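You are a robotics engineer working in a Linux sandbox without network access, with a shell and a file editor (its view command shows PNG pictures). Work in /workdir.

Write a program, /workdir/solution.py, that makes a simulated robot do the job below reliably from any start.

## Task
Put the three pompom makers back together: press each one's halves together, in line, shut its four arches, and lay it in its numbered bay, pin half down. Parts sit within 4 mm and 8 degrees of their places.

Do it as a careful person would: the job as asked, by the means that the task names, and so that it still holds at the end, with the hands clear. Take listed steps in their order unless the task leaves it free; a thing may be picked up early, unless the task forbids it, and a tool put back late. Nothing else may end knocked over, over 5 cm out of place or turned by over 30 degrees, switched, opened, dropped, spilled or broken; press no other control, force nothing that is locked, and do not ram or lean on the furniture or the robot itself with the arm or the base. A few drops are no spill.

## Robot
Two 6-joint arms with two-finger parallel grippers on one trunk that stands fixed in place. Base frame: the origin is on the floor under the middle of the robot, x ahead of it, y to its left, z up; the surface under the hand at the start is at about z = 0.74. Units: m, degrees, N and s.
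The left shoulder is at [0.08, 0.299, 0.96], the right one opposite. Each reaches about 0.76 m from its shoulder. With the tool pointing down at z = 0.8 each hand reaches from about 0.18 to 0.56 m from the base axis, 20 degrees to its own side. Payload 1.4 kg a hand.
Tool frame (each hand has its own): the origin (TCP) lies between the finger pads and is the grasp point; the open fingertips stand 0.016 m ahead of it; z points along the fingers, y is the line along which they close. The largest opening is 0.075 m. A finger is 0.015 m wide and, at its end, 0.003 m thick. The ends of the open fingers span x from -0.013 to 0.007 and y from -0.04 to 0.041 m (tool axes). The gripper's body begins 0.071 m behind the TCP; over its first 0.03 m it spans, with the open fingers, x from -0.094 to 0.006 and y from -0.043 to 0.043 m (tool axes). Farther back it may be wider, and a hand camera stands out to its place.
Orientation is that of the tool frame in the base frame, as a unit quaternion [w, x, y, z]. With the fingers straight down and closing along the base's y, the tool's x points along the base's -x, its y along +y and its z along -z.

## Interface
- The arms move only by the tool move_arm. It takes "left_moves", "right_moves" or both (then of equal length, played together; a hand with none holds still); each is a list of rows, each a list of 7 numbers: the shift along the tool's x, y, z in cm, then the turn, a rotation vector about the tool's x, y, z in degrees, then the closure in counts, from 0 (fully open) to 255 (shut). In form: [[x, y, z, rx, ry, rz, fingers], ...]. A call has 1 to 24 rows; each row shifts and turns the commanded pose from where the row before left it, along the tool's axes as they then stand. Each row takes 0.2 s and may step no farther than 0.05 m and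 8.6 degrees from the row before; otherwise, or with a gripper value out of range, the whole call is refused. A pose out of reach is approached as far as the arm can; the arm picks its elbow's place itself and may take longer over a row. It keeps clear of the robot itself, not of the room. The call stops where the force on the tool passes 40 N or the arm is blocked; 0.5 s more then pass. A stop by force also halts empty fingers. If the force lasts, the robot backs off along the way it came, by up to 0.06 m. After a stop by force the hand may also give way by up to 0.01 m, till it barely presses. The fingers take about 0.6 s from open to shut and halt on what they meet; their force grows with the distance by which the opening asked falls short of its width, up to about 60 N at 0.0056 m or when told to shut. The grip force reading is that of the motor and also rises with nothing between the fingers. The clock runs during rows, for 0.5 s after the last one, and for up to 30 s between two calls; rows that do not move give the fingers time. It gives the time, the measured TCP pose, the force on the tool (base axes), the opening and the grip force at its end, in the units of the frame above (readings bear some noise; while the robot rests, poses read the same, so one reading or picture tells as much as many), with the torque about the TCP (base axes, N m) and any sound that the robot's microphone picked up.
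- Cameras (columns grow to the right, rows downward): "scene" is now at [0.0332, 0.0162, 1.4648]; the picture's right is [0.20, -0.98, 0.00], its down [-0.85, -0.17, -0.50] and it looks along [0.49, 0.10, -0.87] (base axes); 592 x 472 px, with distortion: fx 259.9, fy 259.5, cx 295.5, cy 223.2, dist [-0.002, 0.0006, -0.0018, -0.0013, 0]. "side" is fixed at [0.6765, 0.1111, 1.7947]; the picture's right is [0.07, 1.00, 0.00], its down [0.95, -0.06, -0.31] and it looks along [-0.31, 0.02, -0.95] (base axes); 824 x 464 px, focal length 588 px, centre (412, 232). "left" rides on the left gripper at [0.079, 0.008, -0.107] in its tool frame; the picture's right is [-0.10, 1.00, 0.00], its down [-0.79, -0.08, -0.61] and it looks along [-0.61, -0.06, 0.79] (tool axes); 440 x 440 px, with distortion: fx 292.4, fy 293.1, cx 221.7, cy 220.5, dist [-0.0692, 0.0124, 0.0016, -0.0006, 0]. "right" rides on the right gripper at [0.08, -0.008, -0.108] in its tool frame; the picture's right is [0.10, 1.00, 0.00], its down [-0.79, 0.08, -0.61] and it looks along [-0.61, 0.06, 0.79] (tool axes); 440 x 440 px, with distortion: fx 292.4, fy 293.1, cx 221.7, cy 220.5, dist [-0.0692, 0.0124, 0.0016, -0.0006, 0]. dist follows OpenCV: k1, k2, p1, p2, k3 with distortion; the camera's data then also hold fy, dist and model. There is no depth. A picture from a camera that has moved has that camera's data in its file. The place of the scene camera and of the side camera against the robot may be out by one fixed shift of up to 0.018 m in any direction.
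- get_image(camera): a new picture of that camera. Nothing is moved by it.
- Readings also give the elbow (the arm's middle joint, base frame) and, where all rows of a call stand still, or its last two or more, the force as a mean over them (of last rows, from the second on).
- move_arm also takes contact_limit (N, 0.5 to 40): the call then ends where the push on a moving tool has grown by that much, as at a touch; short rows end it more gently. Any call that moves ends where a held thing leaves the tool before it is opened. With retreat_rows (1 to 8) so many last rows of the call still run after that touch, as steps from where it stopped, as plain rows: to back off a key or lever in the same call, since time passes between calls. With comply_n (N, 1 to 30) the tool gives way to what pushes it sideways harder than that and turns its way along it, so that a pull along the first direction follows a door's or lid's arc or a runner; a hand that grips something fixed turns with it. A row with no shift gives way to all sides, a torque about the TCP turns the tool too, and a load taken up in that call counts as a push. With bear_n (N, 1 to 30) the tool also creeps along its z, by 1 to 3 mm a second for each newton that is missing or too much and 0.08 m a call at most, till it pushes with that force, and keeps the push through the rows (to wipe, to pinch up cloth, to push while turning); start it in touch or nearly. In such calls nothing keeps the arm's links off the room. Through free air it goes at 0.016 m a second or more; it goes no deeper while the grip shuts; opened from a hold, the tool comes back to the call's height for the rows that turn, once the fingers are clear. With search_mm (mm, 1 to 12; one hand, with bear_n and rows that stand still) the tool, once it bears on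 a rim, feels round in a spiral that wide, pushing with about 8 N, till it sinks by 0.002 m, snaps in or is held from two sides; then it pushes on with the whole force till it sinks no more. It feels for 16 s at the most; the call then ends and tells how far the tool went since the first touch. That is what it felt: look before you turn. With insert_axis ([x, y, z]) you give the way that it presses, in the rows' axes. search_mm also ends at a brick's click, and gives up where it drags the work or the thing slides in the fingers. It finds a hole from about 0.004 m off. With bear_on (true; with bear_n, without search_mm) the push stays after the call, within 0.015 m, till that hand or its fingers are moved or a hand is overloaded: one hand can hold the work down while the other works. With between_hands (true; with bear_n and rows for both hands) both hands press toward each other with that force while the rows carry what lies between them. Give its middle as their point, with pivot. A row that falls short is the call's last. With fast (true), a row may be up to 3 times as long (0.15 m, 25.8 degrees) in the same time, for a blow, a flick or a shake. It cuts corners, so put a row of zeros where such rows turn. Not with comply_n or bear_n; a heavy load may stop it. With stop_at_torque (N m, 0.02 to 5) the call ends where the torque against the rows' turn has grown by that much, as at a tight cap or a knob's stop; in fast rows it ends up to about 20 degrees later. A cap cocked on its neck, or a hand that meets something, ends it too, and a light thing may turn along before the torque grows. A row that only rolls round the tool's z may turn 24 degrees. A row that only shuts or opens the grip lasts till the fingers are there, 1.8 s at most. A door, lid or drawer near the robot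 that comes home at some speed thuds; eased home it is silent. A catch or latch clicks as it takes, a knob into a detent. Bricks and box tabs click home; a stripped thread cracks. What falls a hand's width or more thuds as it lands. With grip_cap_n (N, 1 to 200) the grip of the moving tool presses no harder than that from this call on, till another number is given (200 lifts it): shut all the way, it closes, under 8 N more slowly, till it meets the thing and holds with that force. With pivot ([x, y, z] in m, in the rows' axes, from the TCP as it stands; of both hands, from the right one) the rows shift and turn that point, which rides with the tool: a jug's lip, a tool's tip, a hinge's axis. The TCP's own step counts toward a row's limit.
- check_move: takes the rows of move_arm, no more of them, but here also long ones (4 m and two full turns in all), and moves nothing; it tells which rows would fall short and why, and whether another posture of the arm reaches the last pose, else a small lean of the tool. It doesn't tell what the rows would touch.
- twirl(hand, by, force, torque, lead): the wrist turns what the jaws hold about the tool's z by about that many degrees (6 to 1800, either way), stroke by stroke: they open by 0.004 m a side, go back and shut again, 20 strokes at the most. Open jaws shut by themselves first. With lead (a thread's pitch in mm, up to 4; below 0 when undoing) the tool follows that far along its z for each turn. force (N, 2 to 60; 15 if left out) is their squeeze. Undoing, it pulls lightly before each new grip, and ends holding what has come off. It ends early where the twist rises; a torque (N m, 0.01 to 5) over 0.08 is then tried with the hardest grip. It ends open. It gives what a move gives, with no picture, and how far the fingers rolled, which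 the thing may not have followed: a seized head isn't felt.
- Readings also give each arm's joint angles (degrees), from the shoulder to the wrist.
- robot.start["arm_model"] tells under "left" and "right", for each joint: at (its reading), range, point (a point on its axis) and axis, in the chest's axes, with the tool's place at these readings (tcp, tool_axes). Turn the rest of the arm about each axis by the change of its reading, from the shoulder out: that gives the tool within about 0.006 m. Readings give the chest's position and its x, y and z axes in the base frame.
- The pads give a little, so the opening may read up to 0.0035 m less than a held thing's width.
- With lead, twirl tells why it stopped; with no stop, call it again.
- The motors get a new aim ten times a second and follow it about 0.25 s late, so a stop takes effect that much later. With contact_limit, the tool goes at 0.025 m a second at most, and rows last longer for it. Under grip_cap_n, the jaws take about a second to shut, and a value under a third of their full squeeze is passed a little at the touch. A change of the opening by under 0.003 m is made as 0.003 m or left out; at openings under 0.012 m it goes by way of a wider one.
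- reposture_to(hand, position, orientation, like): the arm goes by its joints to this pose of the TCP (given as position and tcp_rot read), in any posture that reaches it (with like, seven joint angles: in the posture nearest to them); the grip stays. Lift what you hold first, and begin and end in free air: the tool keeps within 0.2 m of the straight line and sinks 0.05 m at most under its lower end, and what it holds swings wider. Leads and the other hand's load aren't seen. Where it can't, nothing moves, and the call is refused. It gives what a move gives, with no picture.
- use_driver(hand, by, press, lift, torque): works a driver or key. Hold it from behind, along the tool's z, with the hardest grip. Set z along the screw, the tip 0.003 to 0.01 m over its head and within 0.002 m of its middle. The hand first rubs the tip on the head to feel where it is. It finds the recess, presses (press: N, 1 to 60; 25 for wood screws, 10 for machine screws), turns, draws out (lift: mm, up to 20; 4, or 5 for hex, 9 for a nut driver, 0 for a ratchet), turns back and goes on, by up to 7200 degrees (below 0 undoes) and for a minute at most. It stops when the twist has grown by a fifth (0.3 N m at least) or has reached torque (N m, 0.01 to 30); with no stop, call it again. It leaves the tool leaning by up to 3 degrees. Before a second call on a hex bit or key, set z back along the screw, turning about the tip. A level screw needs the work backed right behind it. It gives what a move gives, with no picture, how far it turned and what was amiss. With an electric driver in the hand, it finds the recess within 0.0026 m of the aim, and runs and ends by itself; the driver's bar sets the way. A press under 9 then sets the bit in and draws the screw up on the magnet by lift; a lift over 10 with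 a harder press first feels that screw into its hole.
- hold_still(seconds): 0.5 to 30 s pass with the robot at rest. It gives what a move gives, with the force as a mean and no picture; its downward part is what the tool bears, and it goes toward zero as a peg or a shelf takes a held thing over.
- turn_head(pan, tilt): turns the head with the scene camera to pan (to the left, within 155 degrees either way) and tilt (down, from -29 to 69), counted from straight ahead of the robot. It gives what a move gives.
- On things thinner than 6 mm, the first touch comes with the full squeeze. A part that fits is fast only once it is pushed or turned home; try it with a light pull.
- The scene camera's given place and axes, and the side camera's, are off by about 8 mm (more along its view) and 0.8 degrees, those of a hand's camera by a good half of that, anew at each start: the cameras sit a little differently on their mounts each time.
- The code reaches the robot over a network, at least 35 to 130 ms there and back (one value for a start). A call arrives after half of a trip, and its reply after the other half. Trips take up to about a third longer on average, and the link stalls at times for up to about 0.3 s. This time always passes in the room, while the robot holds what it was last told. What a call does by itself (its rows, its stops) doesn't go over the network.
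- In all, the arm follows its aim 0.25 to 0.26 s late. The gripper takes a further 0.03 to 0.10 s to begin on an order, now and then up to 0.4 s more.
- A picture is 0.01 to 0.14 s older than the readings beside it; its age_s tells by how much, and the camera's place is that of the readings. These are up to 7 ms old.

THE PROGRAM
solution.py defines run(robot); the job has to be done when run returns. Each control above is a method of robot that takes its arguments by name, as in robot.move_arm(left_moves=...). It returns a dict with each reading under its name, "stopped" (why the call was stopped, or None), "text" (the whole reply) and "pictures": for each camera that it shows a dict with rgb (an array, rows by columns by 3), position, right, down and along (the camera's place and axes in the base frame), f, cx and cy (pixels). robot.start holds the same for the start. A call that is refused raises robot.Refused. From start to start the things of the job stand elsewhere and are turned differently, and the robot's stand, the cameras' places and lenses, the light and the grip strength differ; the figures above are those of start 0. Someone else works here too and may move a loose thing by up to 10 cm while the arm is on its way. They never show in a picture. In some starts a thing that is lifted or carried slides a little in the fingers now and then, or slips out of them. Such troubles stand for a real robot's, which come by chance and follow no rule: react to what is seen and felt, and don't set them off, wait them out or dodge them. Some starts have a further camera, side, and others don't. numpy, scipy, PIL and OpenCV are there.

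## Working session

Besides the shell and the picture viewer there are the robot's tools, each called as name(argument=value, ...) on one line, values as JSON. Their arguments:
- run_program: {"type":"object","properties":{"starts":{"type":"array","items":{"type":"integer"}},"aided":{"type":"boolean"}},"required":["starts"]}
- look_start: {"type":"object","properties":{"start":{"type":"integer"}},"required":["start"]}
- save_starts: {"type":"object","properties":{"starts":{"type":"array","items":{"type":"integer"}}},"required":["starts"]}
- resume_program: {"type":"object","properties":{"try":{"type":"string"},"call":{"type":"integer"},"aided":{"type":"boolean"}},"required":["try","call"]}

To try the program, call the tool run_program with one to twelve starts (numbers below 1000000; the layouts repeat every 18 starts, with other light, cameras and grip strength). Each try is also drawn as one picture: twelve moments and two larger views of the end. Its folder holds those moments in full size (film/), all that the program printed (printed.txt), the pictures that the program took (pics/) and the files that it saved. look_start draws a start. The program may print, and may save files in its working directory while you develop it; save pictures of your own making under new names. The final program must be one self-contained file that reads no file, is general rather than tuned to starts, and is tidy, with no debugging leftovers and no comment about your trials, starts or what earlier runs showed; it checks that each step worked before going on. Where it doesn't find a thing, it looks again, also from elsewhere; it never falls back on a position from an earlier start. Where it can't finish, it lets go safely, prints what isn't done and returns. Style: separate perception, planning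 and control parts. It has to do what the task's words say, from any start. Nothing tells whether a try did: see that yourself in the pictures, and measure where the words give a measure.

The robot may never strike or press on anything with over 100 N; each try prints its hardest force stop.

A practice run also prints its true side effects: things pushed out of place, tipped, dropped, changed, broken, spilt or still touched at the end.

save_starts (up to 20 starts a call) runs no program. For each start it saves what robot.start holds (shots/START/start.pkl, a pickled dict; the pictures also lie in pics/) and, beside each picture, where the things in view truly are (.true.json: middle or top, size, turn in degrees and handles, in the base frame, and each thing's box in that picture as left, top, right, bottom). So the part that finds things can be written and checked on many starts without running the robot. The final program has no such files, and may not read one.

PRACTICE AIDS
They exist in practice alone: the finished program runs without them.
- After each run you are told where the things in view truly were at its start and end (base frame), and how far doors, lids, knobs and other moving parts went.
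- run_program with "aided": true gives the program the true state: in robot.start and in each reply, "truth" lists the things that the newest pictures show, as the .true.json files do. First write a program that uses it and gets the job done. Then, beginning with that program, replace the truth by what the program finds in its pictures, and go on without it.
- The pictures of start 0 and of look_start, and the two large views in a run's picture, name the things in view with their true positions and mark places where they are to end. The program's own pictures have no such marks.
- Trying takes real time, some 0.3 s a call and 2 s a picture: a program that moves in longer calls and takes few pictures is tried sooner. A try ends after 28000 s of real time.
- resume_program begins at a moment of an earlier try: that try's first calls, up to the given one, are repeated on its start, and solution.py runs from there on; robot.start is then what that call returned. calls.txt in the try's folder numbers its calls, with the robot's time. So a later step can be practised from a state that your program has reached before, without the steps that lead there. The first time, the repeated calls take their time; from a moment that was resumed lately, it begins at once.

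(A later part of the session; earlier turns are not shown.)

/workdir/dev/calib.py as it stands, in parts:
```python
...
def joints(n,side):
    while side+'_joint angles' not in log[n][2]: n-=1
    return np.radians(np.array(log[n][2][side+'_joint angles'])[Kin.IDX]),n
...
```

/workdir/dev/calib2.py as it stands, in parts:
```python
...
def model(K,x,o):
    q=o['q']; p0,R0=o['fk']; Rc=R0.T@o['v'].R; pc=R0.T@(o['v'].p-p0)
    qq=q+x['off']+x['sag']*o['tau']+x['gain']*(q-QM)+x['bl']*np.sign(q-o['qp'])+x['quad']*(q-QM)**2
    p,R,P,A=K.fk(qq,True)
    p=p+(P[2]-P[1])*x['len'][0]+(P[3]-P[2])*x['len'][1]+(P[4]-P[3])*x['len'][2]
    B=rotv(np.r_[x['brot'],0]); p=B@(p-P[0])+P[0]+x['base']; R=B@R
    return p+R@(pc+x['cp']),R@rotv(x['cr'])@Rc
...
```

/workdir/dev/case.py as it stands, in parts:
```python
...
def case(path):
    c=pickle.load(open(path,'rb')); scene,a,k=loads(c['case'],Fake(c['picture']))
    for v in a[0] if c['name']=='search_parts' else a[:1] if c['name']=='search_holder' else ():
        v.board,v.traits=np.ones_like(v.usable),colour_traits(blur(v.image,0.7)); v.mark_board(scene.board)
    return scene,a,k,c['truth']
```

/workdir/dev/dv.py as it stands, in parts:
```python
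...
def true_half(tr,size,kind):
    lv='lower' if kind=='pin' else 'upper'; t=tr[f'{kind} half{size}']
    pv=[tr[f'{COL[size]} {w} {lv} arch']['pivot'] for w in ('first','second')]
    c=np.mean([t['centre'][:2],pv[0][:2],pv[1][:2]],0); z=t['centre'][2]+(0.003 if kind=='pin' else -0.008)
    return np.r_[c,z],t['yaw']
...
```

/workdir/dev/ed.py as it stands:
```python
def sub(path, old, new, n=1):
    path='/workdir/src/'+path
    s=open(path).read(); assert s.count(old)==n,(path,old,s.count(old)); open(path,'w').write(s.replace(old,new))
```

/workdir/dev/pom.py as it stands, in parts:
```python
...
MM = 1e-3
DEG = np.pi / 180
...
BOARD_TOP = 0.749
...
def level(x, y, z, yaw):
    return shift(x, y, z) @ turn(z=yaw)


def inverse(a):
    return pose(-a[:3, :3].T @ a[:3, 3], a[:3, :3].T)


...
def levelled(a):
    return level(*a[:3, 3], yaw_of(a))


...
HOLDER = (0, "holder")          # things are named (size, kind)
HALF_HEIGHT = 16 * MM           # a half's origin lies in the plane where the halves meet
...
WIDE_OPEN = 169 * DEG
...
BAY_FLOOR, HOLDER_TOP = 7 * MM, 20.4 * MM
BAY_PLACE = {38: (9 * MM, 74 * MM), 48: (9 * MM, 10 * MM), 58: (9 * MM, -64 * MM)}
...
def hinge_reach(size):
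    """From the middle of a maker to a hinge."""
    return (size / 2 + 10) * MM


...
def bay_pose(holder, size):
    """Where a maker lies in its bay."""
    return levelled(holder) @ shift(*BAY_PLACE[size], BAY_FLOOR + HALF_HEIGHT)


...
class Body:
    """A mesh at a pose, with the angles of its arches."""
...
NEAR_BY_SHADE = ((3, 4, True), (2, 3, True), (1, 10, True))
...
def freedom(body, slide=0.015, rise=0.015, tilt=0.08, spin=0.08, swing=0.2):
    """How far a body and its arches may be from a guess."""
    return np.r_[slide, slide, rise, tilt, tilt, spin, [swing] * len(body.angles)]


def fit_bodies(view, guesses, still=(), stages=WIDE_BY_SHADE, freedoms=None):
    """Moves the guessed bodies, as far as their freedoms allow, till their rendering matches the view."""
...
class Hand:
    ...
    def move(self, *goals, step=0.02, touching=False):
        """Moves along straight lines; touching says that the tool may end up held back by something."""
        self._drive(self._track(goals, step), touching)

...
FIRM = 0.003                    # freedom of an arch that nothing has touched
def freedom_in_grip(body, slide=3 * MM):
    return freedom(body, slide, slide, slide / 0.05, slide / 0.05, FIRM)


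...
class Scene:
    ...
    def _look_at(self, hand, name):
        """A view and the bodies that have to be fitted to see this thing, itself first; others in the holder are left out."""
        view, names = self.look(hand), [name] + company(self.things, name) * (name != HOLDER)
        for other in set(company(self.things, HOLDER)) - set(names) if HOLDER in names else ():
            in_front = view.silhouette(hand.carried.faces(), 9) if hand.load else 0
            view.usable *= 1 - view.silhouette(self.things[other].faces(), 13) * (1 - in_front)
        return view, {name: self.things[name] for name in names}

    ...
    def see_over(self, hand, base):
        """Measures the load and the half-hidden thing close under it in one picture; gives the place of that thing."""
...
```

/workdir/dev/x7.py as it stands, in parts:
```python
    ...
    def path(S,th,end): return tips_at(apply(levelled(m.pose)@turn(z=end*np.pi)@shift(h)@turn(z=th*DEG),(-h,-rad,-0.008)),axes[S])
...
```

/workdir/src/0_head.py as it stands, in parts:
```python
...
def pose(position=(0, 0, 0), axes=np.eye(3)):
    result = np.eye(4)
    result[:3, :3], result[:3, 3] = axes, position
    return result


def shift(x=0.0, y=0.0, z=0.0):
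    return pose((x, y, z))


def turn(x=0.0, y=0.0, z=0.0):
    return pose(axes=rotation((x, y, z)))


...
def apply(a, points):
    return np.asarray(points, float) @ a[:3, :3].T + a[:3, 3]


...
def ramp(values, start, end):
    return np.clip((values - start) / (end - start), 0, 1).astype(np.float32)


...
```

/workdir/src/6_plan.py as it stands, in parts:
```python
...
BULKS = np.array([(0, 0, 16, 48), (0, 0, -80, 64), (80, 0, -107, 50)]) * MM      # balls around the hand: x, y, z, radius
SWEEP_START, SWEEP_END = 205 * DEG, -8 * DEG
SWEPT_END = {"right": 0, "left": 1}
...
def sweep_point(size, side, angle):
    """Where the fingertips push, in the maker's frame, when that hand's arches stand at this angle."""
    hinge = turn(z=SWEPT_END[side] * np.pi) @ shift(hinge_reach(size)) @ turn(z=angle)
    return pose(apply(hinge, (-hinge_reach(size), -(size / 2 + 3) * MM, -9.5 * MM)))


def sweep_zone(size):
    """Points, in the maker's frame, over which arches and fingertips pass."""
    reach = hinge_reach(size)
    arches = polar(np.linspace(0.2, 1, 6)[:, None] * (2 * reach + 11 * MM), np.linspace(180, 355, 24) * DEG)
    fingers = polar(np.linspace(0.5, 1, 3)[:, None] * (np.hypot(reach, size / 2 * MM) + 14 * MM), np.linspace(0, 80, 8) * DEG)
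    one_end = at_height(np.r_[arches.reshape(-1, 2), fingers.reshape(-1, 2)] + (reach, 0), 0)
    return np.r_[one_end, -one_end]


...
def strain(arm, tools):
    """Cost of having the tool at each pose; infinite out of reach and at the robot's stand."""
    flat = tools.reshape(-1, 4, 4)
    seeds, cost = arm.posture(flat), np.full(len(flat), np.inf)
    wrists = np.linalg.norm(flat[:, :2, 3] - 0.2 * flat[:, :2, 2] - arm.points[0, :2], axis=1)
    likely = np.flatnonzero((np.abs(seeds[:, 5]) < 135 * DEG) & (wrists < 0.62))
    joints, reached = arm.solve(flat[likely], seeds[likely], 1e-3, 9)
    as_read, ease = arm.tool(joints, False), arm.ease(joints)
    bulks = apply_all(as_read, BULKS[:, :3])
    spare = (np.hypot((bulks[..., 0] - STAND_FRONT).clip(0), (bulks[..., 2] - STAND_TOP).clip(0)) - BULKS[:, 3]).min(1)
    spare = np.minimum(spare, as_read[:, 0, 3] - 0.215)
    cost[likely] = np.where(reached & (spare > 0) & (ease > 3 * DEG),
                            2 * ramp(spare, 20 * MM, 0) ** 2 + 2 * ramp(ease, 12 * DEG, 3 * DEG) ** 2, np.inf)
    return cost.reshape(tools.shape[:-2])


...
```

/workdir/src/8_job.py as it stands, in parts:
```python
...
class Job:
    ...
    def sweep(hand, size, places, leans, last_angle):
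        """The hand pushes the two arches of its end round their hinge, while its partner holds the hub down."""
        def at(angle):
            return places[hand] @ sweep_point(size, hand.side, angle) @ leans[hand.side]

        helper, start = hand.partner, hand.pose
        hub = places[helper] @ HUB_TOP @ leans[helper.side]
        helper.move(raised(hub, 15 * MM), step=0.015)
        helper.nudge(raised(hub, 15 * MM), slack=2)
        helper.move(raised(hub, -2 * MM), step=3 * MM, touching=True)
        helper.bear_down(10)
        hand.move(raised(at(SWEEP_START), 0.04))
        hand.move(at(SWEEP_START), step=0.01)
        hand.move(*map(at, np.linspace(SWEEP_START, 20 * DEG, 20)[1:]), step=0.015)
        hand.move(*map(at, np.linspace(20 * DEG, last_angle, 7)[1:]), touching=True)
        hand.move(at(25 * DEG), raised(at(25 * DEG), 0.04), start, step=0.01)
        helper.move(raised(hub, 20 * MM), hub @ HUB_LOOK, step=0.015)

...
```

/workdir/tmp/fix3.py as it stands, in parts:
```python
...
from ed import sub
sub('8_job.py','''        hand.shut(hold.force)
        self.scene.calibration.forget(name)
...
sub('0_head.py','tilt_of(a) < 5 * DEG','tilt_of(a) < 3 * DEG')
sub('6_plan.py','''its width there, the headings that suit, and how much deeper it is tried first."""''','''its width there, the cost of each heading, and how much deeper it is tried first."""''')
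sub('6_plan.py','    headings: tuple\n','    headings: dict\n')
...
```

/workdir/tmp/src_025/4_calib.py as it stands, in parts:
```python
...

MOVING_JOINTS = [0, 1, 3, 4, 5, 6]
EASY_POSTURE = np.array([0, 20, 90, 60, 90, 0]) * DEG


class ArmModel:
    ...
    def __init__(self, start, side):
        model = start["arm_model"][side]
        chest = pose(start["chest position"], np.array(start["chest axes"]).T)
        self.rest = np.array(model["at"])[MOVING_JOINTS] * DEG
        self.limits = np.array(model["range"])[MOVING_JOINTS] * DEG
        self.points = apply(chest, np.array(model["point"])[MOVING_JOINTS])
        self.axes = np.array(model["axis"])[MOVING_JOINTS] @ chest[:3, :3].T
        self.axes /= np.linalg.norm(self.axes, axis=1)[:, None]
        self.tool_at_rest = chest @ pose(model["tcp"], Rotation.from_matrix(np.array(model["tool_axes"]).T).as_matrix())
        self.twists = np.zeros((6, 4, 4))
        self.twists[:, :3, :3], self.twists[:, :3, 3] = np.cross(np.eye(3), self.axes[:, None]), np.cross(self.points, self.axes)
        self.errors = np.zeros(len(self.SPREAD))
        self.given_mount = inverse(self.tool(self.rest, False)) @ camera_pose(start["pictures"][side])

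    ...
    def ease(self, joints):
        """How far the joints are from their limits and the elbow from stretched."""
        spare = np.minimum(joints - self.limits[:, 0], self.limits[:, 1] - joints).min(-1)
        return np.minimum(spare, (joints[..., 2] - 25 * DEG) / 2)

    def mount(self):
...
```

```bash
cd /workdir; cat src/7_scene.py; cat dev/full.py dev/dry.py dev/ed.py dev/build.py dev/sm.sh dev/lg.sh
```

```text
# =============================================================================================
# Perception: the scene as last seen
# =============================================================================================

FIRM = 0.003                    # freedom of an arch that nothing has touched


def freedom_in_grip(body, slide=3 * MM):
    return freedom(body, slide, slide, slide / 0.05, slide / 0.05, FIRM)


def bay_offset(holder, maker, size):
    """Shift and turn of a maker from its place in the holder."""
    return difference(bay_pose(holder, size), maker.facing(yaw_of(holder)).pose)


class Scene:
    """The board and the things on it; every sighting also improves the calibration."""

    def __init__(self, hands):
        self.board, self.things, self.joined = None, {}, set()
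        self.calibration = Calibration(hand.arm for hand in hands)

    def see_fingers(self, hand):
        view = hand.view()
        guess = view.fingers.pop()
        fit, = fit_bodies(view, [guess], freedoms=[freedom(guess, 6 * MM, 6 * MM, 0.3 * DEG, 0.3 * DEG)])
        self.calibration.see_fingers(hand.arm, apply(inverse(view.camera) @ fit.body.pose, (0, 0, TIP)))
        self.calibration.solve()

    def see_board(self, picture):
        score, board = find_board(View(picture, camera_pose(picture)))
        self.board = board if score > 0.25 else None

    def look(self, hand):
        view = hand.view()
        view.mark_board(self.board)
        return view

    def put(self, name, body):
        """Sets where a thing is; what lies in the holder goes along with it."""
        if name == HOLDER:
            for other in company(self.things, HOLDER) if HOLDER in self.things else ():
                self.things[other] = self.things[other].at(body.pose @ inverse(self.things[HOLDER].pose) @ self.things[other].pose)
            body = Body(holder_mesh(), body.pose)
        self.things[name] = body

    def remove(self, name):
        self.calibration.forget(name)
        return self.things.pop(name, None)

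    def note(self, *sightings):
        """Things that lie on the bare board tell how the camera truly stands."""
        in_camera = []
        for sighting in sightings:
            name, body = sighting.name, sighting.fit.body
            self.put(name, body.facing(yaw_of(self.things[name].pose)) if name in self.things else body)
            in_camera.append(inverse(sighting.view.camera) @ self.things[name].pose)
        for sighting, seen in zip(sightings, in_camera):
            name, view = sighting.name, sighting.view
            if name == HOLDER or on_board(self.board, self.things[name].pose[:3, 3]) and not company(self.things, name):
                self.calibration.see_lying(view.arm, view.joints, name, seen, sighting.fit, BOARD_TOP + REST[name[1]])
        self.calibration.solve()
        for sighting, seen in zip(sightings, in_camera):
            sighting.view.follow_calibration()
            self.put(sighting.name, self.things[sighting.name].at(sighting.view.camera @ seen))

    def search_holder(self, view):
        top, known = TopView([view], self.board, 0.012), [laden_holder(self.things)] if HOLDER in self.things else []
        guesses = known + [Body(known[0].mesh if known else holder_mesh(), top.find_holder())]
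        sighting = best_of(sight(top, HOLDER, guess, slide=0.03, rise=0.03) for guess in guesses)
        if sighting and sighting.fit.agreement > 0.6:
            self.note(sighting)
            return True
        return False

    def search_parts(self, views):
        """Finds all parts anew in views of the whole board, the most striking colours first."""
        holder = self.things[HOLDER]
        taken, known = [], holder.faces()[np.isin(holder.mesh.material, list(LABEL.values()))]
        for size in reversed(SIZES):
            for view in views:
                view.follow_calibration()
            top = TopView(views, self.board, 0.026 if size in self.joined else 0.012, known)
            top.rule_out_behind(self.things[HOLDER].pose)
            found = self._search_size(top, size, taken)
            for kind in {"pin", "socket", "maker"} - set(found):
                self.remove((size, kind))
            self.note(*found.values())
            taken += [sighting.fit.body.pose for sighting in found.values()]
            known = np.concatenate([known, *(sighting.fit.body.faces() for sighting in found.values())])
            if "maker" not in found and len(found) == 2:
                self.joined.discard(size)
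            elif "maker" in found and size not in self.joined:
                self.split(size)

    def _search_size(self, top, size, taken):
        """A maker or its two halves: where they were, or else wherever they show."""
        def complete():
            return any(all(kind in found and found[kind].fit.agreement > 0.8 for kind in kinds) for kinds in (("maker",), halves))

        halves, found = ("pin", "socket"), {}
        expected = ("maker",) if size in self.joined else halves
        for name in {(size, kind) for kind in expected} & set(self.things):
            if HOLDER in company(self.things, name):
                sighting = sight(top, name, self.things[name], [laden_holder(self.things, name)],
                                 slide=3 * MM, rise=2 * MM, tilt=0.03, spin=0.05, swing=0.02)
                if sighting:
                    return {name[1]: sighting}
            else:
                guess = self.things[name].at(raised(self.things[name].pose, BOARD_TOP + REST[name[1]] - self.things[name].pose[2, 3]))
                if sighting := sight(top, name, guess, slide=0.01, rise=0.008, tilt=0.05, swing=0.05):
                    found[name[1]] = sighting
        for kinds, openings in ((expected, (0, WIDE_OPEN)), (("maker", *halves), ANY_OPENING)):
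            if not complete():
                for sighting in filter(None, recognise_parts(top, size, kinds, openings, taken)):
                    rivals = [kind for kind, other in found.items() if kind == sighting.name[1] or overlap(other.fit.body, sighting.fit.body)]
                    if best_of([*map(found.get, rivals), sighting]) is sighting:
                        found = {kind: other for kind, other in found.items() if kind not in rivals} | {sighting.name[1]: sighting}
                    if complete():
                        break
        if all(kind in found for kind in halves):
            return {kind: found[kind] for kind in halves}
        return {"maker": found["maker"]} if "maker" in found else found

    def split(self, size):
        """Counts a maker as two halves that only lie on each other."""
        maker = self.remove((size, "maker"))
        self.joined.discard(size)
        for kind, angles in zip(("pin", "socket"), maker.angles.reshape(2, 2)):
            self.things[size, kind] = Body(part_mesh(size, kind), maker.pose, angles)

    def _look_at(self, hand, name):
        """A view and the bodies that have to be fitted to see this thing, itself first; others in the holder are left out."""
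        view, names = self.look(hand), [name] + company(self.things, name) * (name != HOLDER)
        for other in set(company(self.things, HOLDER)) - set(names) if HOLDER in names else ():
            in_front = view.silhouette(hand.carried.faces(), 9) if hand.load else 0
            view.usable *= 1 - view.silhouette(self.things[other].faces(), 13) * (1 - in_front)
        return view, {name: self.things[name] for name in names}

    def locate(self, hand, name, reach=0.015, swing=0.05):
        """Measures a thing that should be within about this reach of where it was last seen."""
        view, group = self._look_at(hand, name)
        guesses, freedoms = list(group.values()), [freedom(body, reach, reach / 3, 0.04, swing=swing) for body in group.values()]
        if hand.load:
            guesses.append(hand.carried)
            freedoms.append(freedom_in_grip(hand.carried))
        fits = best_fits(view, guesses, freedoms, [WIDE_BY_COLOUR, NEAR_BY_SHADE] + [FAR_BY_COLOUR] * (len(group) == 1))
        if len(fits) == 1 and name != HOLDER:
            others = np.concatenate([body.faces() for other, body in self.things.items() if other != name])
            fits = [ColourEvidence(view, name[0], others).corrected(fits[0])]
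        change = fits[0].body.change_from(guesses[0])
        if not convincing(fits[0], name) or np.linalg.norm(change[:2]) > 0.025 or abs(change[5]) > 20 * DEG:
            self.calibration.forget(name)
            raise Setback(f"the {title(name)} is not where it was")
        if hand.load and convincing(fits[-1], hand.load.name):
            hand.load.body = fits[-1].body.at(inverse(hand.pose) @ fits[-1].body.pose)
        self.note(*reversed([Sighting(other, view, fit) for other, fit in zip(group, fits)]))
        return self.things[name]

    def see_load(self, hand):
        """Measures how the part sits in the fingers."""
        view, freedoms = self.look(hand), [freedom_in_grip(hand.carried, 5 * MM)]
        fit, = best_fits(view, [hand.carried], freedoms, (NEAR_BY_SHADE, NEAR_BY_COLOUR, WIDE_BY_COLOUR))
        if not convincing(fit, hand.load.name):
            raise Setback(f"the {title(hand.load.name)} is not in the fingers as it should be")
        hand.load.body = fit.body.at(inverse(hand.pose) @ fit.body.pose)

    def still_lies(self, hand, pin):
        """Whether the pin half shows on the board, beside where it would hang if it had come along with the socket half."""
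        view, guess = self.look(hand), self.things[pin]
        view.usable *= view.clear_of_fingers * (1 - view.silhouette(joined(pin[0], guess, hand.carried).faces(), 9))
        try:
            fit, = fit_bodies(view, [guess], (), NEAR_BY_SHADE, [freedom(guess, 5 * MM, 2 * MM, 0.02, 0.05, FIRM)])
        except Setback:
            return False
        return convincing(fit, pin)

    def see_over(self, hand, base):
        """Measures the load and the half-hidden thing close under it in one picture; gives the place of that thing."""
        (view, _), lower = self._look_at(hand, base), self.things[base].at(levelled(self.things[base].pose))

        def fit_both(slide):
            freedoms = [freedom(lower, 3 * MM, 0.4 * MM, 0.005, 0.015, FIRM), freedom_in_grip(hand.carried, slide)]
            return fit_bodies(view, [lower, hand.carried], (), NEAR_BY_SHADE, freedoms)

        as_held, after_slide = fit_both(0.3 * MM), fit_both(4 * MM)
        below, held = after_slide if after_slide[1].agreement > as_held[1].agreement + 0.03 else as_held
        if not (convincing(below, base, True) and convincing(held, hand.load.name, True)):
            raise Setback(f"the {title(hand.load.name)} is not over the {title(base)}")
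        hand.load.body = held.body.at(inverse(hand.pose) @ held.body.pose)
        return levelled(below.body.pose)
"""Runs the job with a log, overlays and (when aided) comparisons with the truth."""
from dv import *
import traceback, functools, sys
G={}
def log(*a):
    r=G['robot']; print(f"#{r.n} t={r.last.get('clock',0):.0f}",*a,file=G['log'],flush=True)
def short(name): return 'H' if name==HOLDER else f'{name[1][0]}{name[0]}'
def true_pose(name):
    tr=G['robot'].truth
    try:
        if name==HOLDER: t=tr['maker holder']; return np.r_[t['centre'][:2],BOARD_TOP],t['yaw']+90,t['tilt']
        kind='pin' if name[1]=='maker' else name[1]; c,y=true_half(tr,name[0],kind); return c,y,tr[f'{kind} half{name[0]}']['tilt']
    except KeyError: return None
def err(name,p):
    t=true_pose(name)
    return '' if t is None else f"err {(p[:3,3]-t[0])*1e3} {(yaw_of(p)/DEG-t[1]+90)%180-90:.0f} tt{t[2]}"
def angles(size):
    try: return [G['robot'].truth[f'{COL[size]} {w} {lv} arch']['now'] for lv in ('lower','upper') for w in ('first','second')]
    except KeyError: return ''
def rel(size):
    try: return true_rel(G['robot'].truth,size)
    except KeyError: return ''
def true_bay(size):
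    a,h=true_pose((size,'pin')),true_pose(HOLDER)
    if a is None or h is None: return ''
    return f"bay {(apply(inverse(level(*h[0],h[1]*DEG)),a[0])-(*BAY_PLACE[size],BAY_FLOOR+HALF_HEIGHT))*1e3} {(a[1]-h[1]+90)%180-90:.0f} tt{a[2]}"
def lm(s,name):
    c=s.calibration; L=c.landmarks.get(name); rs=[r for r in c.records if r.landmark is L]
    if not rs: return '--'
    r=rs[-1]; m=r.whitening@difference(L.pose,r.arm.camera(r.joints)@r.in_camera)
    return f'lm{len(rs)} chi {np.linalg.norm(m[:3]):.1f}/{np.linalg.norm(m[3:]):.1f}'
RECORDS=[]
_see=Calibration.see_lying
def see(self,arm,joints,name,in_camera,fit,height):
    _see(self,arm,joints,name,in_camera,fit,height)
    RECORDS.append(dict(n=G['robot'].n,arm=self.arms.index(arm),joints=joints,name=name,in_camera=in_camera,cov=fit.covariance,agreement=fit.agreement,height=height,landmark=id(self.landmarks[name]),keep=self.landmarks[name],truth=true_pose(name),tips=list(self.tips.values())))
Calibration.see_lying=see
FITS=[]
_fit=pom.fit_bodies
def fit_logged(view,guesses,*a,**k):
    fits=_fit(view,guesses,*a,**k); FITS.append((view,guesses,fits)); return fits
pom.fit_bodies=fit_logged
def fits_text(entries): return ' ; '.join(' '.join(f"{f.agreement:.2f}{fd(difference(g.pose,f.body.pose))}" for g,f in zip(gs,fs)) for _,gs,fs in entries)
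def draw(entries,tag=''):
    if entries:
        v,_,fs=max(entries,key=lambda e:e[2][0].agreement); cam=v.camera; v.camera=v.cam0
        try: overlay(v,[f.body for f in fs],f"o{G['robot'].n:03d}{tag}.jpg")
        finally: v.camera=cam
_hv=HandView.__init__
def hv(self,hand,pic): _hv(self,hand,pic); self.cam0=self.camera
HandView.__init__=hv
def after(cls,name):
    def deco(report):
        f=getattr(cls,name)
        @functools.wraps(f)
        def g(self,*a,**k):
            n=len(FITS); t=time.time(); out=None; ok=False; r=G['robot']; n0=r.n
            case=dumps((self,a,k)) if cls is Scene and name!='see_board' and G.get('save') else None
            try: out=f(self,*a,**k); ok=True; return out
            finally:
                if case: pickle.dump(dict(name=name,case=case,picture=r.picture if r.n>n0 else None,truth=r.truth),open(f'c{r.n:03d}_{name}.pkl','wb'))
                try: report(self,out,FITS[n:],('' if ok else 'FAILED ')+f'({time.time()-t:.1f}s)',*a,**k)
                except Exception: log('report error',name,traceback.format_exc())
                if cls is Scene: FITS.clear()
        setattr(cls,name,g)
    return deco
@after(Scene,'locate')
def _(s,out,fits,st,hand,name,reach=0,swing=0):
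    draw(fits); b=s.things.get(name); log(' locate',hand.side[0],short(name),st,fits_text(fits),'->',fmt(b.pose),(b.angles/DEG).round(),lm(s,name),err(name,b.pose))
@after(Scene,'see_load')
def _(s,out,fits,st,hand,*o):
    draw(fits); log(' load',hand.side[0],hand.load and short(hand.load.name),st,fits_text(fits),f'gap {hand.gap*1e3:.1f}',hand.load and err(hand.load.name,hand.carried.pose))
@after(Scene,'still_lies')
def _(s,out,fits,st,hand,name): draw(fits); log(' lies',out,st,fits_text(fits),rel(name[0]))
@after(Scene,'see_over')
def _(s,out,fits,st,hand,base):
    draw(fits[:1]); size=hand.load.name[0]; b=s.things[base].pose if out is None else out; b=b if base!=HOLDER else bay_pose(b,size)
    log(' over',st,[[round(f.agreement,2) for f in e[2]] for e in fits],'rel',fd(difference(b,hand.carried.pose)),'true',rel(size) if base!=HOLDER else true_bay(size))
@after(Scene,'see_fingers')
def _(s,out,fits,st,hand): log(' fingers',hand.side[0],fits_text(fits))
@after(Scene,'see_board')
def _(s,out,fits,st,pic): log(' board',s.board is not None and fmt(s.board),G['robot'].truth.get('work board',{}).get('centre'))
@after(Scene,'search_holder')
def _(s,out,fits,st,view):
    draw(fits); log(' holder',out,st,fits_text(fits),HOLDER in s.things and (fmt(s.things[HOLDER].pose),err(HOLDER,s.things[HOLDER].pose)),lm(s,HOLDER))
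@after(Scene,'search_parts')
def _(s,out,fits,st,views):
    log('SURVEY',st,len(fits),'fits',[round(f[2][0].agreement,2) for f in fits])
    for n,b in s.things.items(): log('   ',short(n),fmt(b.pose),(b.angles/DEG).round(),lm(s,n),err(n,b.pose))
    ims=[]
    for i,v in enumerate(views):
        if s.things: overlay(v,list(s.things.values()),'_t.jpg'); ims.append(cv2.resize(cv2.imread('_t.jpg'),(600,600),interpolation=cv2.INTER_AREA))
    if len(ims)==6: cv2.imwrite(f"s{G['robot'].n:03d}.jpg",np.vstack([np.hstack(ims[:3]),np.hstack(ims[3:])]))
    FITS.clear()
@after(Planner,'route')
def _(s,t,fits,st,name,goal,base=None):
    if t: log('ROUTE',short(name),st,t.hand.side,f'cost {t.cost:.1f} pitch {np.degrees(np.arccos(-t.grip[2,2]))*np.sign(-t.grip[2,0] if False else 1):.0f} head {heading_of(t.grip)/DEG:.0f}',t.final,fmt(s.things[name].pose),'->',fmt(t.path[-1]))
@after(Planner,'bench')
def _(s,b,fits,st,size): log('BENCH',size,st,f'{b.cost:.1f}',b.place is not None and fmt(b.place),b.blockers)
@after(Hand,'shut')
def _(h,out,fits,st,force): log(' shut',h.side[0],f'gap {h.gap*1e3:.1f}')
@after(Hand,'bear_down')
def _(h,out,fits,st,force,*a): log(' bear',h.side[0],force,st,G['robot'].last[h.side+'_contact_force'],fmt(h.carried.pose) if h.load else fmt(h.pose),repr(h.heard))
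@after(Job,'lower_onto')
def _(j,out,fits,st,hand,base,*a): log(' lowered',st,hand.load and fmt(hand.carried.pose),fmt(j.things[base].pose),G['robot'].last[hand.side+'_contact_force'],repr(hand.heard))
@after(Job,'join')
def _(j,out,fits,st,size): log('JOINED',size,st,rel(size))
@after(Job,'shut')
def _(j,out,fits,st,size): log('SHUT',size,st,angles(size))
@after(Job,'seat')
def _(j,out,fits,st,size):
    m=j.things.get((size,'maker')); log('SEATED',size,st,m and fd(bay_offset(j.things[HOLDER].pose,m,size)),true_bay(size),angles(size),rel(size))
_print=print
def job_print(*a):
    _print(f"#{G['robot'].n}",*a); log('!!!',*a)
    e=sys.exc_info()[1]
    if e is not None and not isinstance(e,Setback): log('Traceback',traceback.format_exc())
pom.print=job_print
_send=Hand._send
def send(self,*a,**k):
    try: return _send(self,*a,**k)
    finally:
        if self.heard: log('   heard',self.heard)
Hand._send=send
_survey=Job.survey
def survey(self):
    r=G['robot']
    open(f'j{r.n:03d}.state','wb').write(dumps((r.n,self)))
    return _survey(self)
Job.survey=survey
def run(robot,state=None):
    G['robot']=robot=Rec(robot); G['log']=open('log.txt','w'); G['save']=True; t=time.time()
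    try: (load_state(state,robot) if state else Job(robot)).run()
    except Exception: log(traceback.format_exc()); raise
    pickle.dump(RECORDS,open('records.pkl','wb'))
    print(f"cpu {time.process_time():.0f} s, {robot.n} calls, {time.time()-t:.0f} s real, clock {robot.last['clock']:.0f}, rss {__import__('resource').getrusage(0).ru_maxrss//1024} MB")
"""Kinematic dry run of the planner on true or random layouts."""
import sys; sys.path.insert(0,'/workdir/dev')
from dv import *
from tr import truth
class Rb: pass
def layout(s,rng):
    T=truth(s); board=level(*T['board'],BOARD_TOP,0)
    things={HOLDER:Body(holder_mesh(),level(*T['holder'][:2],BOARD_TOP,T['holder'][2]))}
    for k,v in T.items():
        if isinstance(k,tuple): things[k]=Body(part_mesh(*k),level(v[0],v[1],BOARD_TOP+REST[k[1]],v[2]),[WIDE_OPEN]*2)
    if s>=18:
        for k in list(things):
            for _ in range(50):
                b=things[k]; r=0.1 if k!=HOLDER else 0.05*(rng.random()<0.4)
                c=b.at(shift(*rng.uniform(-r,r,2)*0.7)@b.pose@turn(z=rng.uniform(-1,1)*(1.0 if k!=HOLDER else r*3)))
                g=Ground(board,{n:t for n,t in things.items() if n!=k})
                if min(g.rooms(apply(c.pose,footprint(c))).values())>0.008 and on_board(board,c.pose[:3,3],0.01 if k!=HOLDER else 0.07): things[k]=c; break
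    return board,things
def dry(s):
    rng=np.random.default_rng(s); rb=Rb(); rb.start=pickle.load(open(f'/workdir/shots/{s%36}/start.pkl','rb'))
    hands=[Hand(rb,x) for x in SIDES]; board,things=layout(s,rng); out=[]; t0=time.time()
    P=lambda: Planner(hands,board,things,lambda n: np.zeros(n))
    def bring(name,goal,base=None):
        for _ in range(3):
            t=P().route(name,goal,base); pitch=np.degrees(np.arccos(-t.grip[2,2]))*np.sign(-t.grip[2,0])
            el=min(t.hand.arm.reach(p@t.grip)[2] for p in (things[name].pose,t.path[-1]))/DEG; out.append(f"{name[1][0]}{t.hand.side[0].upper()}{pitch:.0f}:{t.cost:.1f}"+(f"e{el:.0f}" if el<50 else "")+('' if t.final else '>')); things[name]=things[name].at(t.path[-1])
            if t.final: return
        raise Setback('loop')
    try:
        for h in hands:
            for o in (0.11,0.33):
                if not np.isfinite(strain(h.arm,survey_pose(h,board,o,lambda n: np.zeros(n))[None])[0]): out.append('SURVEY!')
        todo=list(SIZES)
        while todo:
            p=P(); B={z:p.bench(z) for z in todo}; size=min(todo,key=lambda z:B[z].cost); b=B[size]; todo.remove(size)
            if not np.isfinite(b.cost): raise Setback('no bench')
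            out.append(f"| {size}@({b.place[0,3]:.2f},{b.place[1,3]:.2f},{yaw_of(b.place)/DEG:.0f}){b.cost:.1f}")
            for n in b.blockers: out.append(f'[{n[0]}'); bring(n,P().aside(n,apply(b.place,sweep_zone(size)))); out[-1]+=']'
            if distance(things[size,'pin'].pose,b.place)>0.002: bring((size,'pin'),b.place)
            bring((size,'socket'),b.place,(size,'pin')); del things[size,'pin'],things[size,'socket']
            things[size,'maker']=Body(part_mesh(size,'maker'),b.place,[0]*4); P().leans_at(size,b.place)
            bring((size,'maker'),bay_pose(things[HOLDER].pose,size),HOLDER)
    except Setback as e: out.append(f'FAIL {e}')
    print(s,f'{time.time()-t0:.0f}s',' '.join(out),flush=True)
if __name__=='__main__':
    for s in range(*map(int,sys.argv[1:])): dry(s)
def sub(path, old, new, n=1):
    path='/workdir/src/'+path
    s=open(path).read(); assert s.count(old)==n,(path,old,s.count(old)); open(path,'w').write(s.replace(old,new))
import glob
open('/workdir/dev/pom.py','w').write(''.join(open(f).read() for f in sorted(glob.glob('/workdir/src/*.py'))).rstrip()+'\n')
#!/bin/bash
# sm.sh RUNPREFIX [width]: the main events of each try
for d in /workdir/runs/$1*; do echo "== ${d##*/} $(tail -1 $d/printed.txt)"; grep -E '!!!|JOINED|SHUT|SEATED|Traceback|Error' $d/log.txt | grep -v "lies shut" | sed -E 's/ t=[0-9]+//; s/\([0-9.]+s\) //; s/Looking again, because //; s/-0\.0/0/g; s/\.0\b//g; s/ +/ /g; s/SEATED ([0-9]+) \[[^]]*\]/SEATED \1/' | grep -v -E 'JOINED [0-9]+ \[|SHUT [0-9]+ \[' | cut -c1-${2:-130}; done
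#!/bin/bash
# lg.sh run from to [width]
awk -v a=$2 -v b=$3 '{n=substr($1,2)+0} n>=a && n<=b' /workdir/runs/$1/log.txt | grep -v -E "holder True|BENCH" | sed -E 's/ t=[0-9]+//; s/\([0-9.]+s\) //; s/ ; [^>]*->/ ; .. ->/' | cut -c1-${4:-210}
```

```bash
cd /workdir; cat dev/t5.py dev/case.py dev/e9.py; ls runs | tail -30; du -sh runs; df -h /workdir | tail -1
```

```text
"""Variants of see_over on saved sequences (pin bases)."""
from case import *
import pom, glob, re
def sequences(pat):
    for d in sorted(glob.glob('/workdir/runs/'+pat)):
        seq=[]
        for f in sorted(glob.glob(d+'/c*.pkl')):
            if f.endswith('see_over.pkl'): seq.append(f)
            elif seq: yield seq; seq=[]
def old(view,lower,anchor,held):
    def both(slide): return fit_bodies(view,[lower,held],(),NEAR_BY_SHADE,[freedom(lower,4*MM,1*MM,0.005,0.01,FIRM),freedom_in_grip(held,slide)])
    a,b=both(0.3*MM),both(4*MM); return b if b[1].agreement>a[1].agreement+0.03 else a
def mk(slide,rise,hs=0.3,stages=NEAR_BY_SHADE):
    def f(view,lower,anchor,held):
        def both(s): return fit_bodies(view,[anchor,held],(),stages,[freedom(anchor,slide*MM,rise*MM,0.005,0.01,FIRM),freedom_in_grip(held,s)])
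        a,b=both(hs*MM),both(4*MM); return b if b[1].agreement>a[1].agreement+0.03 else a
    return f
FINE=((2,4,True),(1,12,True))
V={'old':old,'a4/1':mk(4,1),'a3/.3':mk(3,0.3),'a3/.3 fine':mk(3,0.3,stages=FINE)}
if __name__=='__main__':
    out=[]
    for seq in sequences(sys.argv[1]):
        state={}
        for i,f in enumerate(seq):
            s,(hand,base),k,tr=case(f)
            if base==HOLDER: break
            view,_=s._look_at(hand,base)
            if i==0: anchor=s.things[base]; state={n:(anchor,hand.load.body) for n in V}
            t=true_rel(tr,base[0]); line=f"{f.split('/')[-2][:3]}/{f.split('/')[-2][9:]} {f.split('/')[-1][1:4]} {base[0]} true {t[:3].round(1)}"
            for n,fn in V.items():
                lo,ld=state[n]; b,h=fn(view,lo,anchor,ld.at(hand.pose@ld.pose))
                state[n]=(lo.at(levelled(b.body.pose)),h.body.at(inverse(hand.pose)@h.body.pose))
                e=(h.body.pose-b.body.pose)[:3,3]*1e3-t[:3]; out.append((f,n,e,b.agreement,h.agreement,t))
                line+=f" | {e[0]:.1f} {e[1]:.1f} {e[2]:.1f} {b.agreement:.2f}"
            print(line,flush=True)
    pickle.dump(out,open(f'/workdir/tmp/t5_{sys.argv[2]}.pkl','wb'))
import sys; sys.path.insert(0,'/workdir/dev')
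from dv import *
import glob
class Fake:
    def __init__(s,pic): s.pic=pic
    def get_image(s,camera): return s.pic
def case(path):
    c=pickle.load(open(path,'rb')); scene,a,k=loads(c['case'],Fake(c['picture']))
    for v in a[0] if c['name']=='search_parts' else a[:1] if c['name']=='search_holder' else ():
        v.board,v.traits=np.ones_like(v.usable),colour_traits(blur(v.image,0.7)); v.mark_board(scene.board)
    return scene,a,k,c['truth']
import glob,re,sys,numpy as np,collections
np.set_printoptions(precision=1,suppress=True,linewidth=170)
res=collections.defaultdict(list)
for d in sorted(sum((glob.glob('/workdir/runs/'+p) for p in sys.argv[1:]),[])):
    cur=None
    try: lines=open(d+'/log.txt').read().split('\n')
    except OSError: continue
    for l in lines:
        m=re.search(r'ROUTE m(\d+) .*(left|right) cost \S+ pitch (\d+) head (\S+)',l)
        if m: cur=(int(m[1]),d[-3:],m[2][0],int(m[3]),m[4])
        m=re.search(r'over \(.*rel \[(.*?)\|.*true bay \[(.*?)\]',l)
        if m: res[cur].append(np.array(m[1].split(),float)-np.array(m[2].split(),float))
for z in (38,48,58):
    ks=sorted((k for k in res if k[0]==z),key=lambda k:k[3]); v=np.array([np.median(res[k],0) for k in ks])
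    print(z,'mean',v.mean(0),'sd',v.std(0))
    print('   ','; '.join(f"{k[1]}{k[2]} p{k[3]} n{len(res[k])} {x[0]:.1f},{x[1]:.1f},{x[2]:.1f}" for k,x in zip(ks,v)))
023_start101
023_start104
023_start3
024_start3
025_start105
025_start110
025_start112
025_start113
025_start116
025_start120
026_start109
026_start114
026_start115
026_start117
026_start118
026_start121
026_start124
026_start125
026_start126
026_start129
026_start137
026_start140
027_start109
027_start115
027_start117
027_start118
027_start125
027_start140
028_start109
028_start140
5.7G	runs
/dev/vda        252G  7.3G   74G   9% /
```

```bash
cd /workdir; cp -r src tmp/src_027; cd dev; cat > /tmp/ed1.py <<'EOF'
import sys; sys.path.insert(0,'/workdir/dev')
from ed import sub
# sweep
sub('6_plan.py','SWEEP_START, SWEEP_END = 205 * DEG, -8 * DEG','SWEEP_START, SWEEP_END = 218 * DEG, -8 * DEG')
sub('6_plan.py','''    """Where the fingertips push, in the maker's frame, when that hand's arches stand at this angle."""
    hinge = turn(z=SWEPT_END[side] * np.pi) @ shift(hinge_reach(size)) @ turn(z=angle)
    return pose(apply(hinge, (-hinge_reach(size), -(size / 2 + 3) * MM, -9.5 * MM)))
''','''    """Where the fingertips push, in the maker's frame, when that hand's arches stand at this angle; they come in on a spiral."""
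    hinge = turn(z=SWEPT_END[side] * np.pi) @ shift(hinge_reach(size), 0, -7.5 * MM) @ turn(z=angle)
    crown = np.array([-hinge_reach(size), -(size / 2 + 3) * MM, 0])
    return pose(apply(hinge, crown * (1 + 13 * MM * ramp(angle, WIDE_OPEN, SWEEP_START) / np.linalg.norm(crown))))
''')
sub('6_plan.py','''(np.hypot(reach, size / 2 * MM) + 14 * MM), np.linspace(0, 80, 8) * DEG)''','''(np.hypot(reach, size / 2 * MM) + 24 * MM), np.linspace(0, 90, 9) * DEG)''')
sub('8_job.py','''        hand.move(at(SWEEP_START), step=0.01)
        hand.move(*map(at, np.linspace(SWEEP_START, 20 * DEG, 20)[1:]), step=0.015)
''','''        hand.move(at(SWEEP_START), step=0.01, touching=True)
        hand.move(*map(at, np.linspace(SWEEP_START, 20 * DEG, 21)[1:]), step=0.015, touching=True)
''')
# elbow
sub('4_calib.py','''MOVING_JOINTS = [0, 1, 3, 4, 5, 6]
''','''MOVING_JOINTS = [0, 1, 3, 4, 5, 6]
ELBOW, LEAST_BEND = 2, 35 * DEG         # a straighter elbow follows its commands poorly
''')
sub('4_calib.py','''        self.limits = np.array(model["range"])[MOVING_JOINTS] * DEG
''','''        self.limits = np.array(model["range"])[MOVING_JOINTS] * DEG
        self.limits[ELBOW, 0] = LEAST_BEND
''')
sub('4_calib.py','''        """How far the joints are from their limits and the elbow from stretched."""
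        spare = np.minimum(joints - self.limits[:, 0], self.limits[:, 1] - joints).min(-1)
        return np.minimum(spare, (joints[..., 2] - 25 * DEG) / 2)
''','''        """How far the joints are from their limits."""
        return np.minimum(joints - self.limits[:, 0], self.limits[:, 1] - joints).min(-1)
''')
sub('6_plan.py','''    cost[likely] = np.where(reached & (spare > 0) & (ease > 3 * DEG),
                            2 * ramp(spare, 20 * MM, 0) ** 2 + 2 * ramp(ease, 12 * DEG, 3 * DEG) ** 2, np.inf)
''','''    stretch = 2 * ramp(joints[:, ELBOW], 58 * DEG, 44 * DEG) ** 2 + 4 * ramp(joints[:, ELBOW], 47 * DEG, 40 * DEG) ** 2
    cost[likely] = np.where(reached & (spare > 0) & (ease > 3 * DEG),
                            2 * ramp(spare, 20 * MM, 0) ** 2 + 2 * ramp(ease, 12 * DEG, 3 * DEG) ** 2 + stretch, np.inf)
''')
EOF
python /tmp/ed1.py; cd ..; python dev/build.py; export OMP_NUM_THREADS=1; (python dev/dry.py 0 9 > tmp/d1.txt &  python dev/dry.py 9 18 > tmp/d2.txt; wait); cat tmp/d1.txt tmp/d2.txt
```

```text
0 6s | 38@(0.36,0.07,-70)3.3 [48 sR0:0.1] pL0:0.2 sR0:0.0 mL20:0.5 | 48@(0.34,0.05,-70)2.0 pL0:0.2 sR0:0.0 mL20:1.1 | 58@(0.35,0.10,-70)2.2 pL0:0.2 sR0:0.1 mL28:1.9
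1 7s | 38@(0.36,-0.00,-70)1.8 pL0:0.2 sR0:0.1 mL28:1.2 | 48@(0.35,-0.03,-70)2.1 pL0:0.2 sR0:0.2 mR20:0.9 | 58@(0.35,-0.00,-70)2.1 pL0:0.2 sR0:0.2 mR20:0.8
2 9s | 38@(0.34,0.10,-70)3.6 [58 pL0:0.0] pL0:0.2 sR0:0.0 mL20:0.5 | 48@(0.32,0.10,-70)3.7 pL0:0.2 sR0:0.2 mR20:0.9 | 58@(0.35,0.12,-85)3.7 pL0:0.2 sR0:0.4 mR20:0.9
3 20s | 38@(0.42,0.05,-55)3.2 pL0:0.1 sR10:1.1 mL35:2.2 | 48@(0.41,0.05,-55)2.7 pL28:1.2 sR0:0.4 mL40:5.5 | 58@(0.42,-0.03,-55)2.1 pL0:0.0 sR0:0.1 mR45:6.1
4 8s | 38@(0.36,-0.08,-70)3.4 [48 sR0:0.2] pL0:0.1 sR0:0.2 mR28:1.1 | 48@(0.35,-0.06,-70)2.1 pL0:0.1 sR0:0.2 mR20:0.9 | 58@(0.35,-0.00,-70)2.2 pL0:0.0 sR0:0.2 mR20:0.8
5 7s | 38@(0.31,-0.01,-85)3.2 pL0:0.1 sR0:0.3 mL10:0.3 | 48@(0.31,0.07,-85)3.3 pL0:0.2 sR0:0.3 mL-10:0.6 | 58@(0.30,0.02,-85)6.2 pL0:0.2 sR0:0.3 mR20:0.8
6 9s | 38@(0.36,-0.00,-70)1.7 pL0:0.1 sR0:0.0 mL28:1.2 | 48@(0.37,0.10,-70)2.0 pL0:0.0 sR0:0.2 mR28:2.0 | 58@(0.35,-0.00,-70)2.4 pL0:0.0 sR10:0.5 mR20:0.8
7 7s | 38@(0.36,-0.00,-70)1.7 pL0:0.1 sR0:0.1 mL28:1.2 | 48@(0.37,0.10,-70)2.1 pL0:0.0 sR0:0.3 mR28:2.0 | 58@(0.35,-0.00,-70)2.1 pL0:0.1 sR0:0.2 mR20:0.8
8 19s | 48@(0.40,-0.13,-70)3.3 pL28:1.1 sR0:0.0 mR35:2.3 | 38@(0.44,-0.08,-70)3.2 pL20:0.5 sR20:1.4 mR45:5.5 | 58@(0.42,-0.08,-70)3.3 pL20:0.5 sR20:1.4 mR35:2.4
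9 8s | 48@(0.36,-0.11,-70)2.1 pL0:0.3 sR0:0.0 mR28:1.1 | 38@(0.36,-0.00,-70)1.8 pL0:0.2 sR0:0.2 mL28:2.4 | 58@(0.35,-0.00,-70)2.2 pL0:0.0 sR0:0.2 mR20:0.8
10 6s | 38@(0.39,-0.15,-70)3.0 pL28:1.1 sR0:0.1 mL28:1.1 | 48@(0.36,-0.15,-85)3.4 pL28:1.2 sR0:0.1 mR28:1.4 | 58@(0.35,-0.00,-70)2.1 pL0:0.1 sR0:0.2 mR20:0.8
11 8s | 38@(0.39,-0.03,-55)2.5 pR0:0.1 sR-10:0.9 mR28:1.9 | 48@(0.39,-0.08,-55)1.6 pL0:0.2 sR0:0.0 mR28:1.3 | 58@(0.39,0.02,-70)1.7 pL0:0.2 sR0:0.0 mR20:1.2
12 18s | 38@(0.44,-0.06,-70)1.9 pL20:0.4 sR0:0.2 mL40:3.3 | 48@(0.42,-0.03,-70)2.0 pL20:0.6 sR0:0.2 mL45:7.8 | 58@(0.42,-0.08,-70)3.4 pL20:0.4 sR28:1.1> sR0:0.0 mR40:4.4
13 10s | 38@(0.37,0.10,-70)2.1 pL0:0.1 sR0:0.2 mR35:2.5 | 48@(0.40,0.04,-55)1.9 pL0:0.1 sR0:0.0 mR28:1.9 | 58@(0.39,-0.00,-70)1.8 pL0:0.2 sR0:0.1 mR28:1.3
14 19s | 38@(0.42,-0.01,-70)2.1 pL0:0.2 sR0:0.3 mL40:3.3 | 48@(0.42,-0.03,-70)3.3 pL20:0.5 sR20:1.5 mL45:7.8e50 | 58@(0.42,-0.08,-70)3.4 pL20:0.5 sR20:1.5 mR40:4.4
15 16s | 48@(0.40,-0.08,-70)3.0 pL20:0.4 sR0:0.3 mR45:4.9 | 38@(0.44,-0.06,-70)3.2 pL20:0.4 sR20:1.5 mL45:5.5 | 58@(0.42,-0.08,-70)2.4 pL20:0.5 sR10:0.5 mR40:3.6
16 6s | 38@(0.35,0.10,-85)2.8 pL0:0.2 sR0:0.4 mL20:0.5 | 48@(0.32,0.07,-85)3.3 pL0:0.2 sR0:0.1 mL20:1.1 | 58@(0.36,-0.05,-55)2.1 pL0:0.2 sR0:0.2 mR28:1.3
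17 17s | 48@(0.40,-0.13,-70)3.5 pL28:1.1 sR0:0.0 mR35:2.4 | 38@(0.44,-0.05,-70)2.0 pR-10:0.2 sR0:0.3 mR45:5.5 | 58@(0.42,-0.08,-70)2.2 pL20:0.5 sR0:0.3 mR35:2.4
```

```bash
cd /workdir; cat > dev/t6.py <<'EOF'
"""Bias of the held maker over the holder for mesh scales."""
from case import *
import pom, glob, re, collections
from dataclasses import replace
def truebay(tr,size):
    t=tr['maker holder']; c,y=true_half(tr,size,'pin'); H=level(*t['centre'][:2],BOARD_TOP,(t['yaw']+90)*DEG)
    if H[0,0]<0: H=H@turn(z=np.pi)
    return (apply(inverse(H),c)-(*BAY_PLACE[size],BAY_FLOOR+HALF_HEIGHT))*1e3
res=collections.defaultdict(list); want=int(sys.argv[1])
for d in sorted(sum((glob.glob('/workdir/runs/'+p) for p in ('025*','026*','027*')),[])):
    n=0
    for f in sorted(glob.glob(d+'/c*see_over.pkl')):
        try: s,(hand,base),k,tr=case(f)
        except Exception as e: print(f,e); break
        if base!=HOLDER or hand.load.name[0]!=want or n>=2: continue
        n+=1; view,_=s._look_at(hand,base); lower=s.things[base].at(levelled(s.things[base].pose)); line=f"{d[-12:]} p{np.degrees(np.arccos(-hand.pose[2,2])):.0f}"
        for sc in (1,1.006,1.012,1.018):
            c=hand.carried; c=Body(replace(c.mesh,faces=c.mesh.faces*sc,hinges=c.mesh.hinges*sc),c.pose,c.angles)
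            for _ in range(2):
                b,h=fit_bodies(view,[lower,c],(),NEAR_BY_SHADE,[freedom(lower,3*MM,0.4*MM,0.005,0.015,FIRM),freedom_in_grip(c,4*MM)]); c=h.body
            B=bay_pose(b.body.pose,want); e=apply(inverse(B),h.body.pose[:3,3])*1e3-truebay(tr,want); res[sc].append(np.r_[e,h.agreement*10])
            line+=f" | {e.round(1)} {h.agreement:.2f}"
        if len(sys.argv)>2: print(line,flush=True)
for sc,v in res.items(): print(want,sc,len(v),np.median(v,0).round(2),np.std(v,0).round(2))
EOF
cd dev; export OMP_NUM_THREADS=1; (python t6.py 38 v > ../tmp/a.txt 2>&1 & (python t6.py 48; python t6.py 58) > ../tmp/b.txt 2>&1; wait); cat ../tmp/a.txt ../tmp/b.txt
```

```text
Still running in the background as job /tmp/bash_jobs.1000/6e3ac2d8aecb (pid 17302).
```

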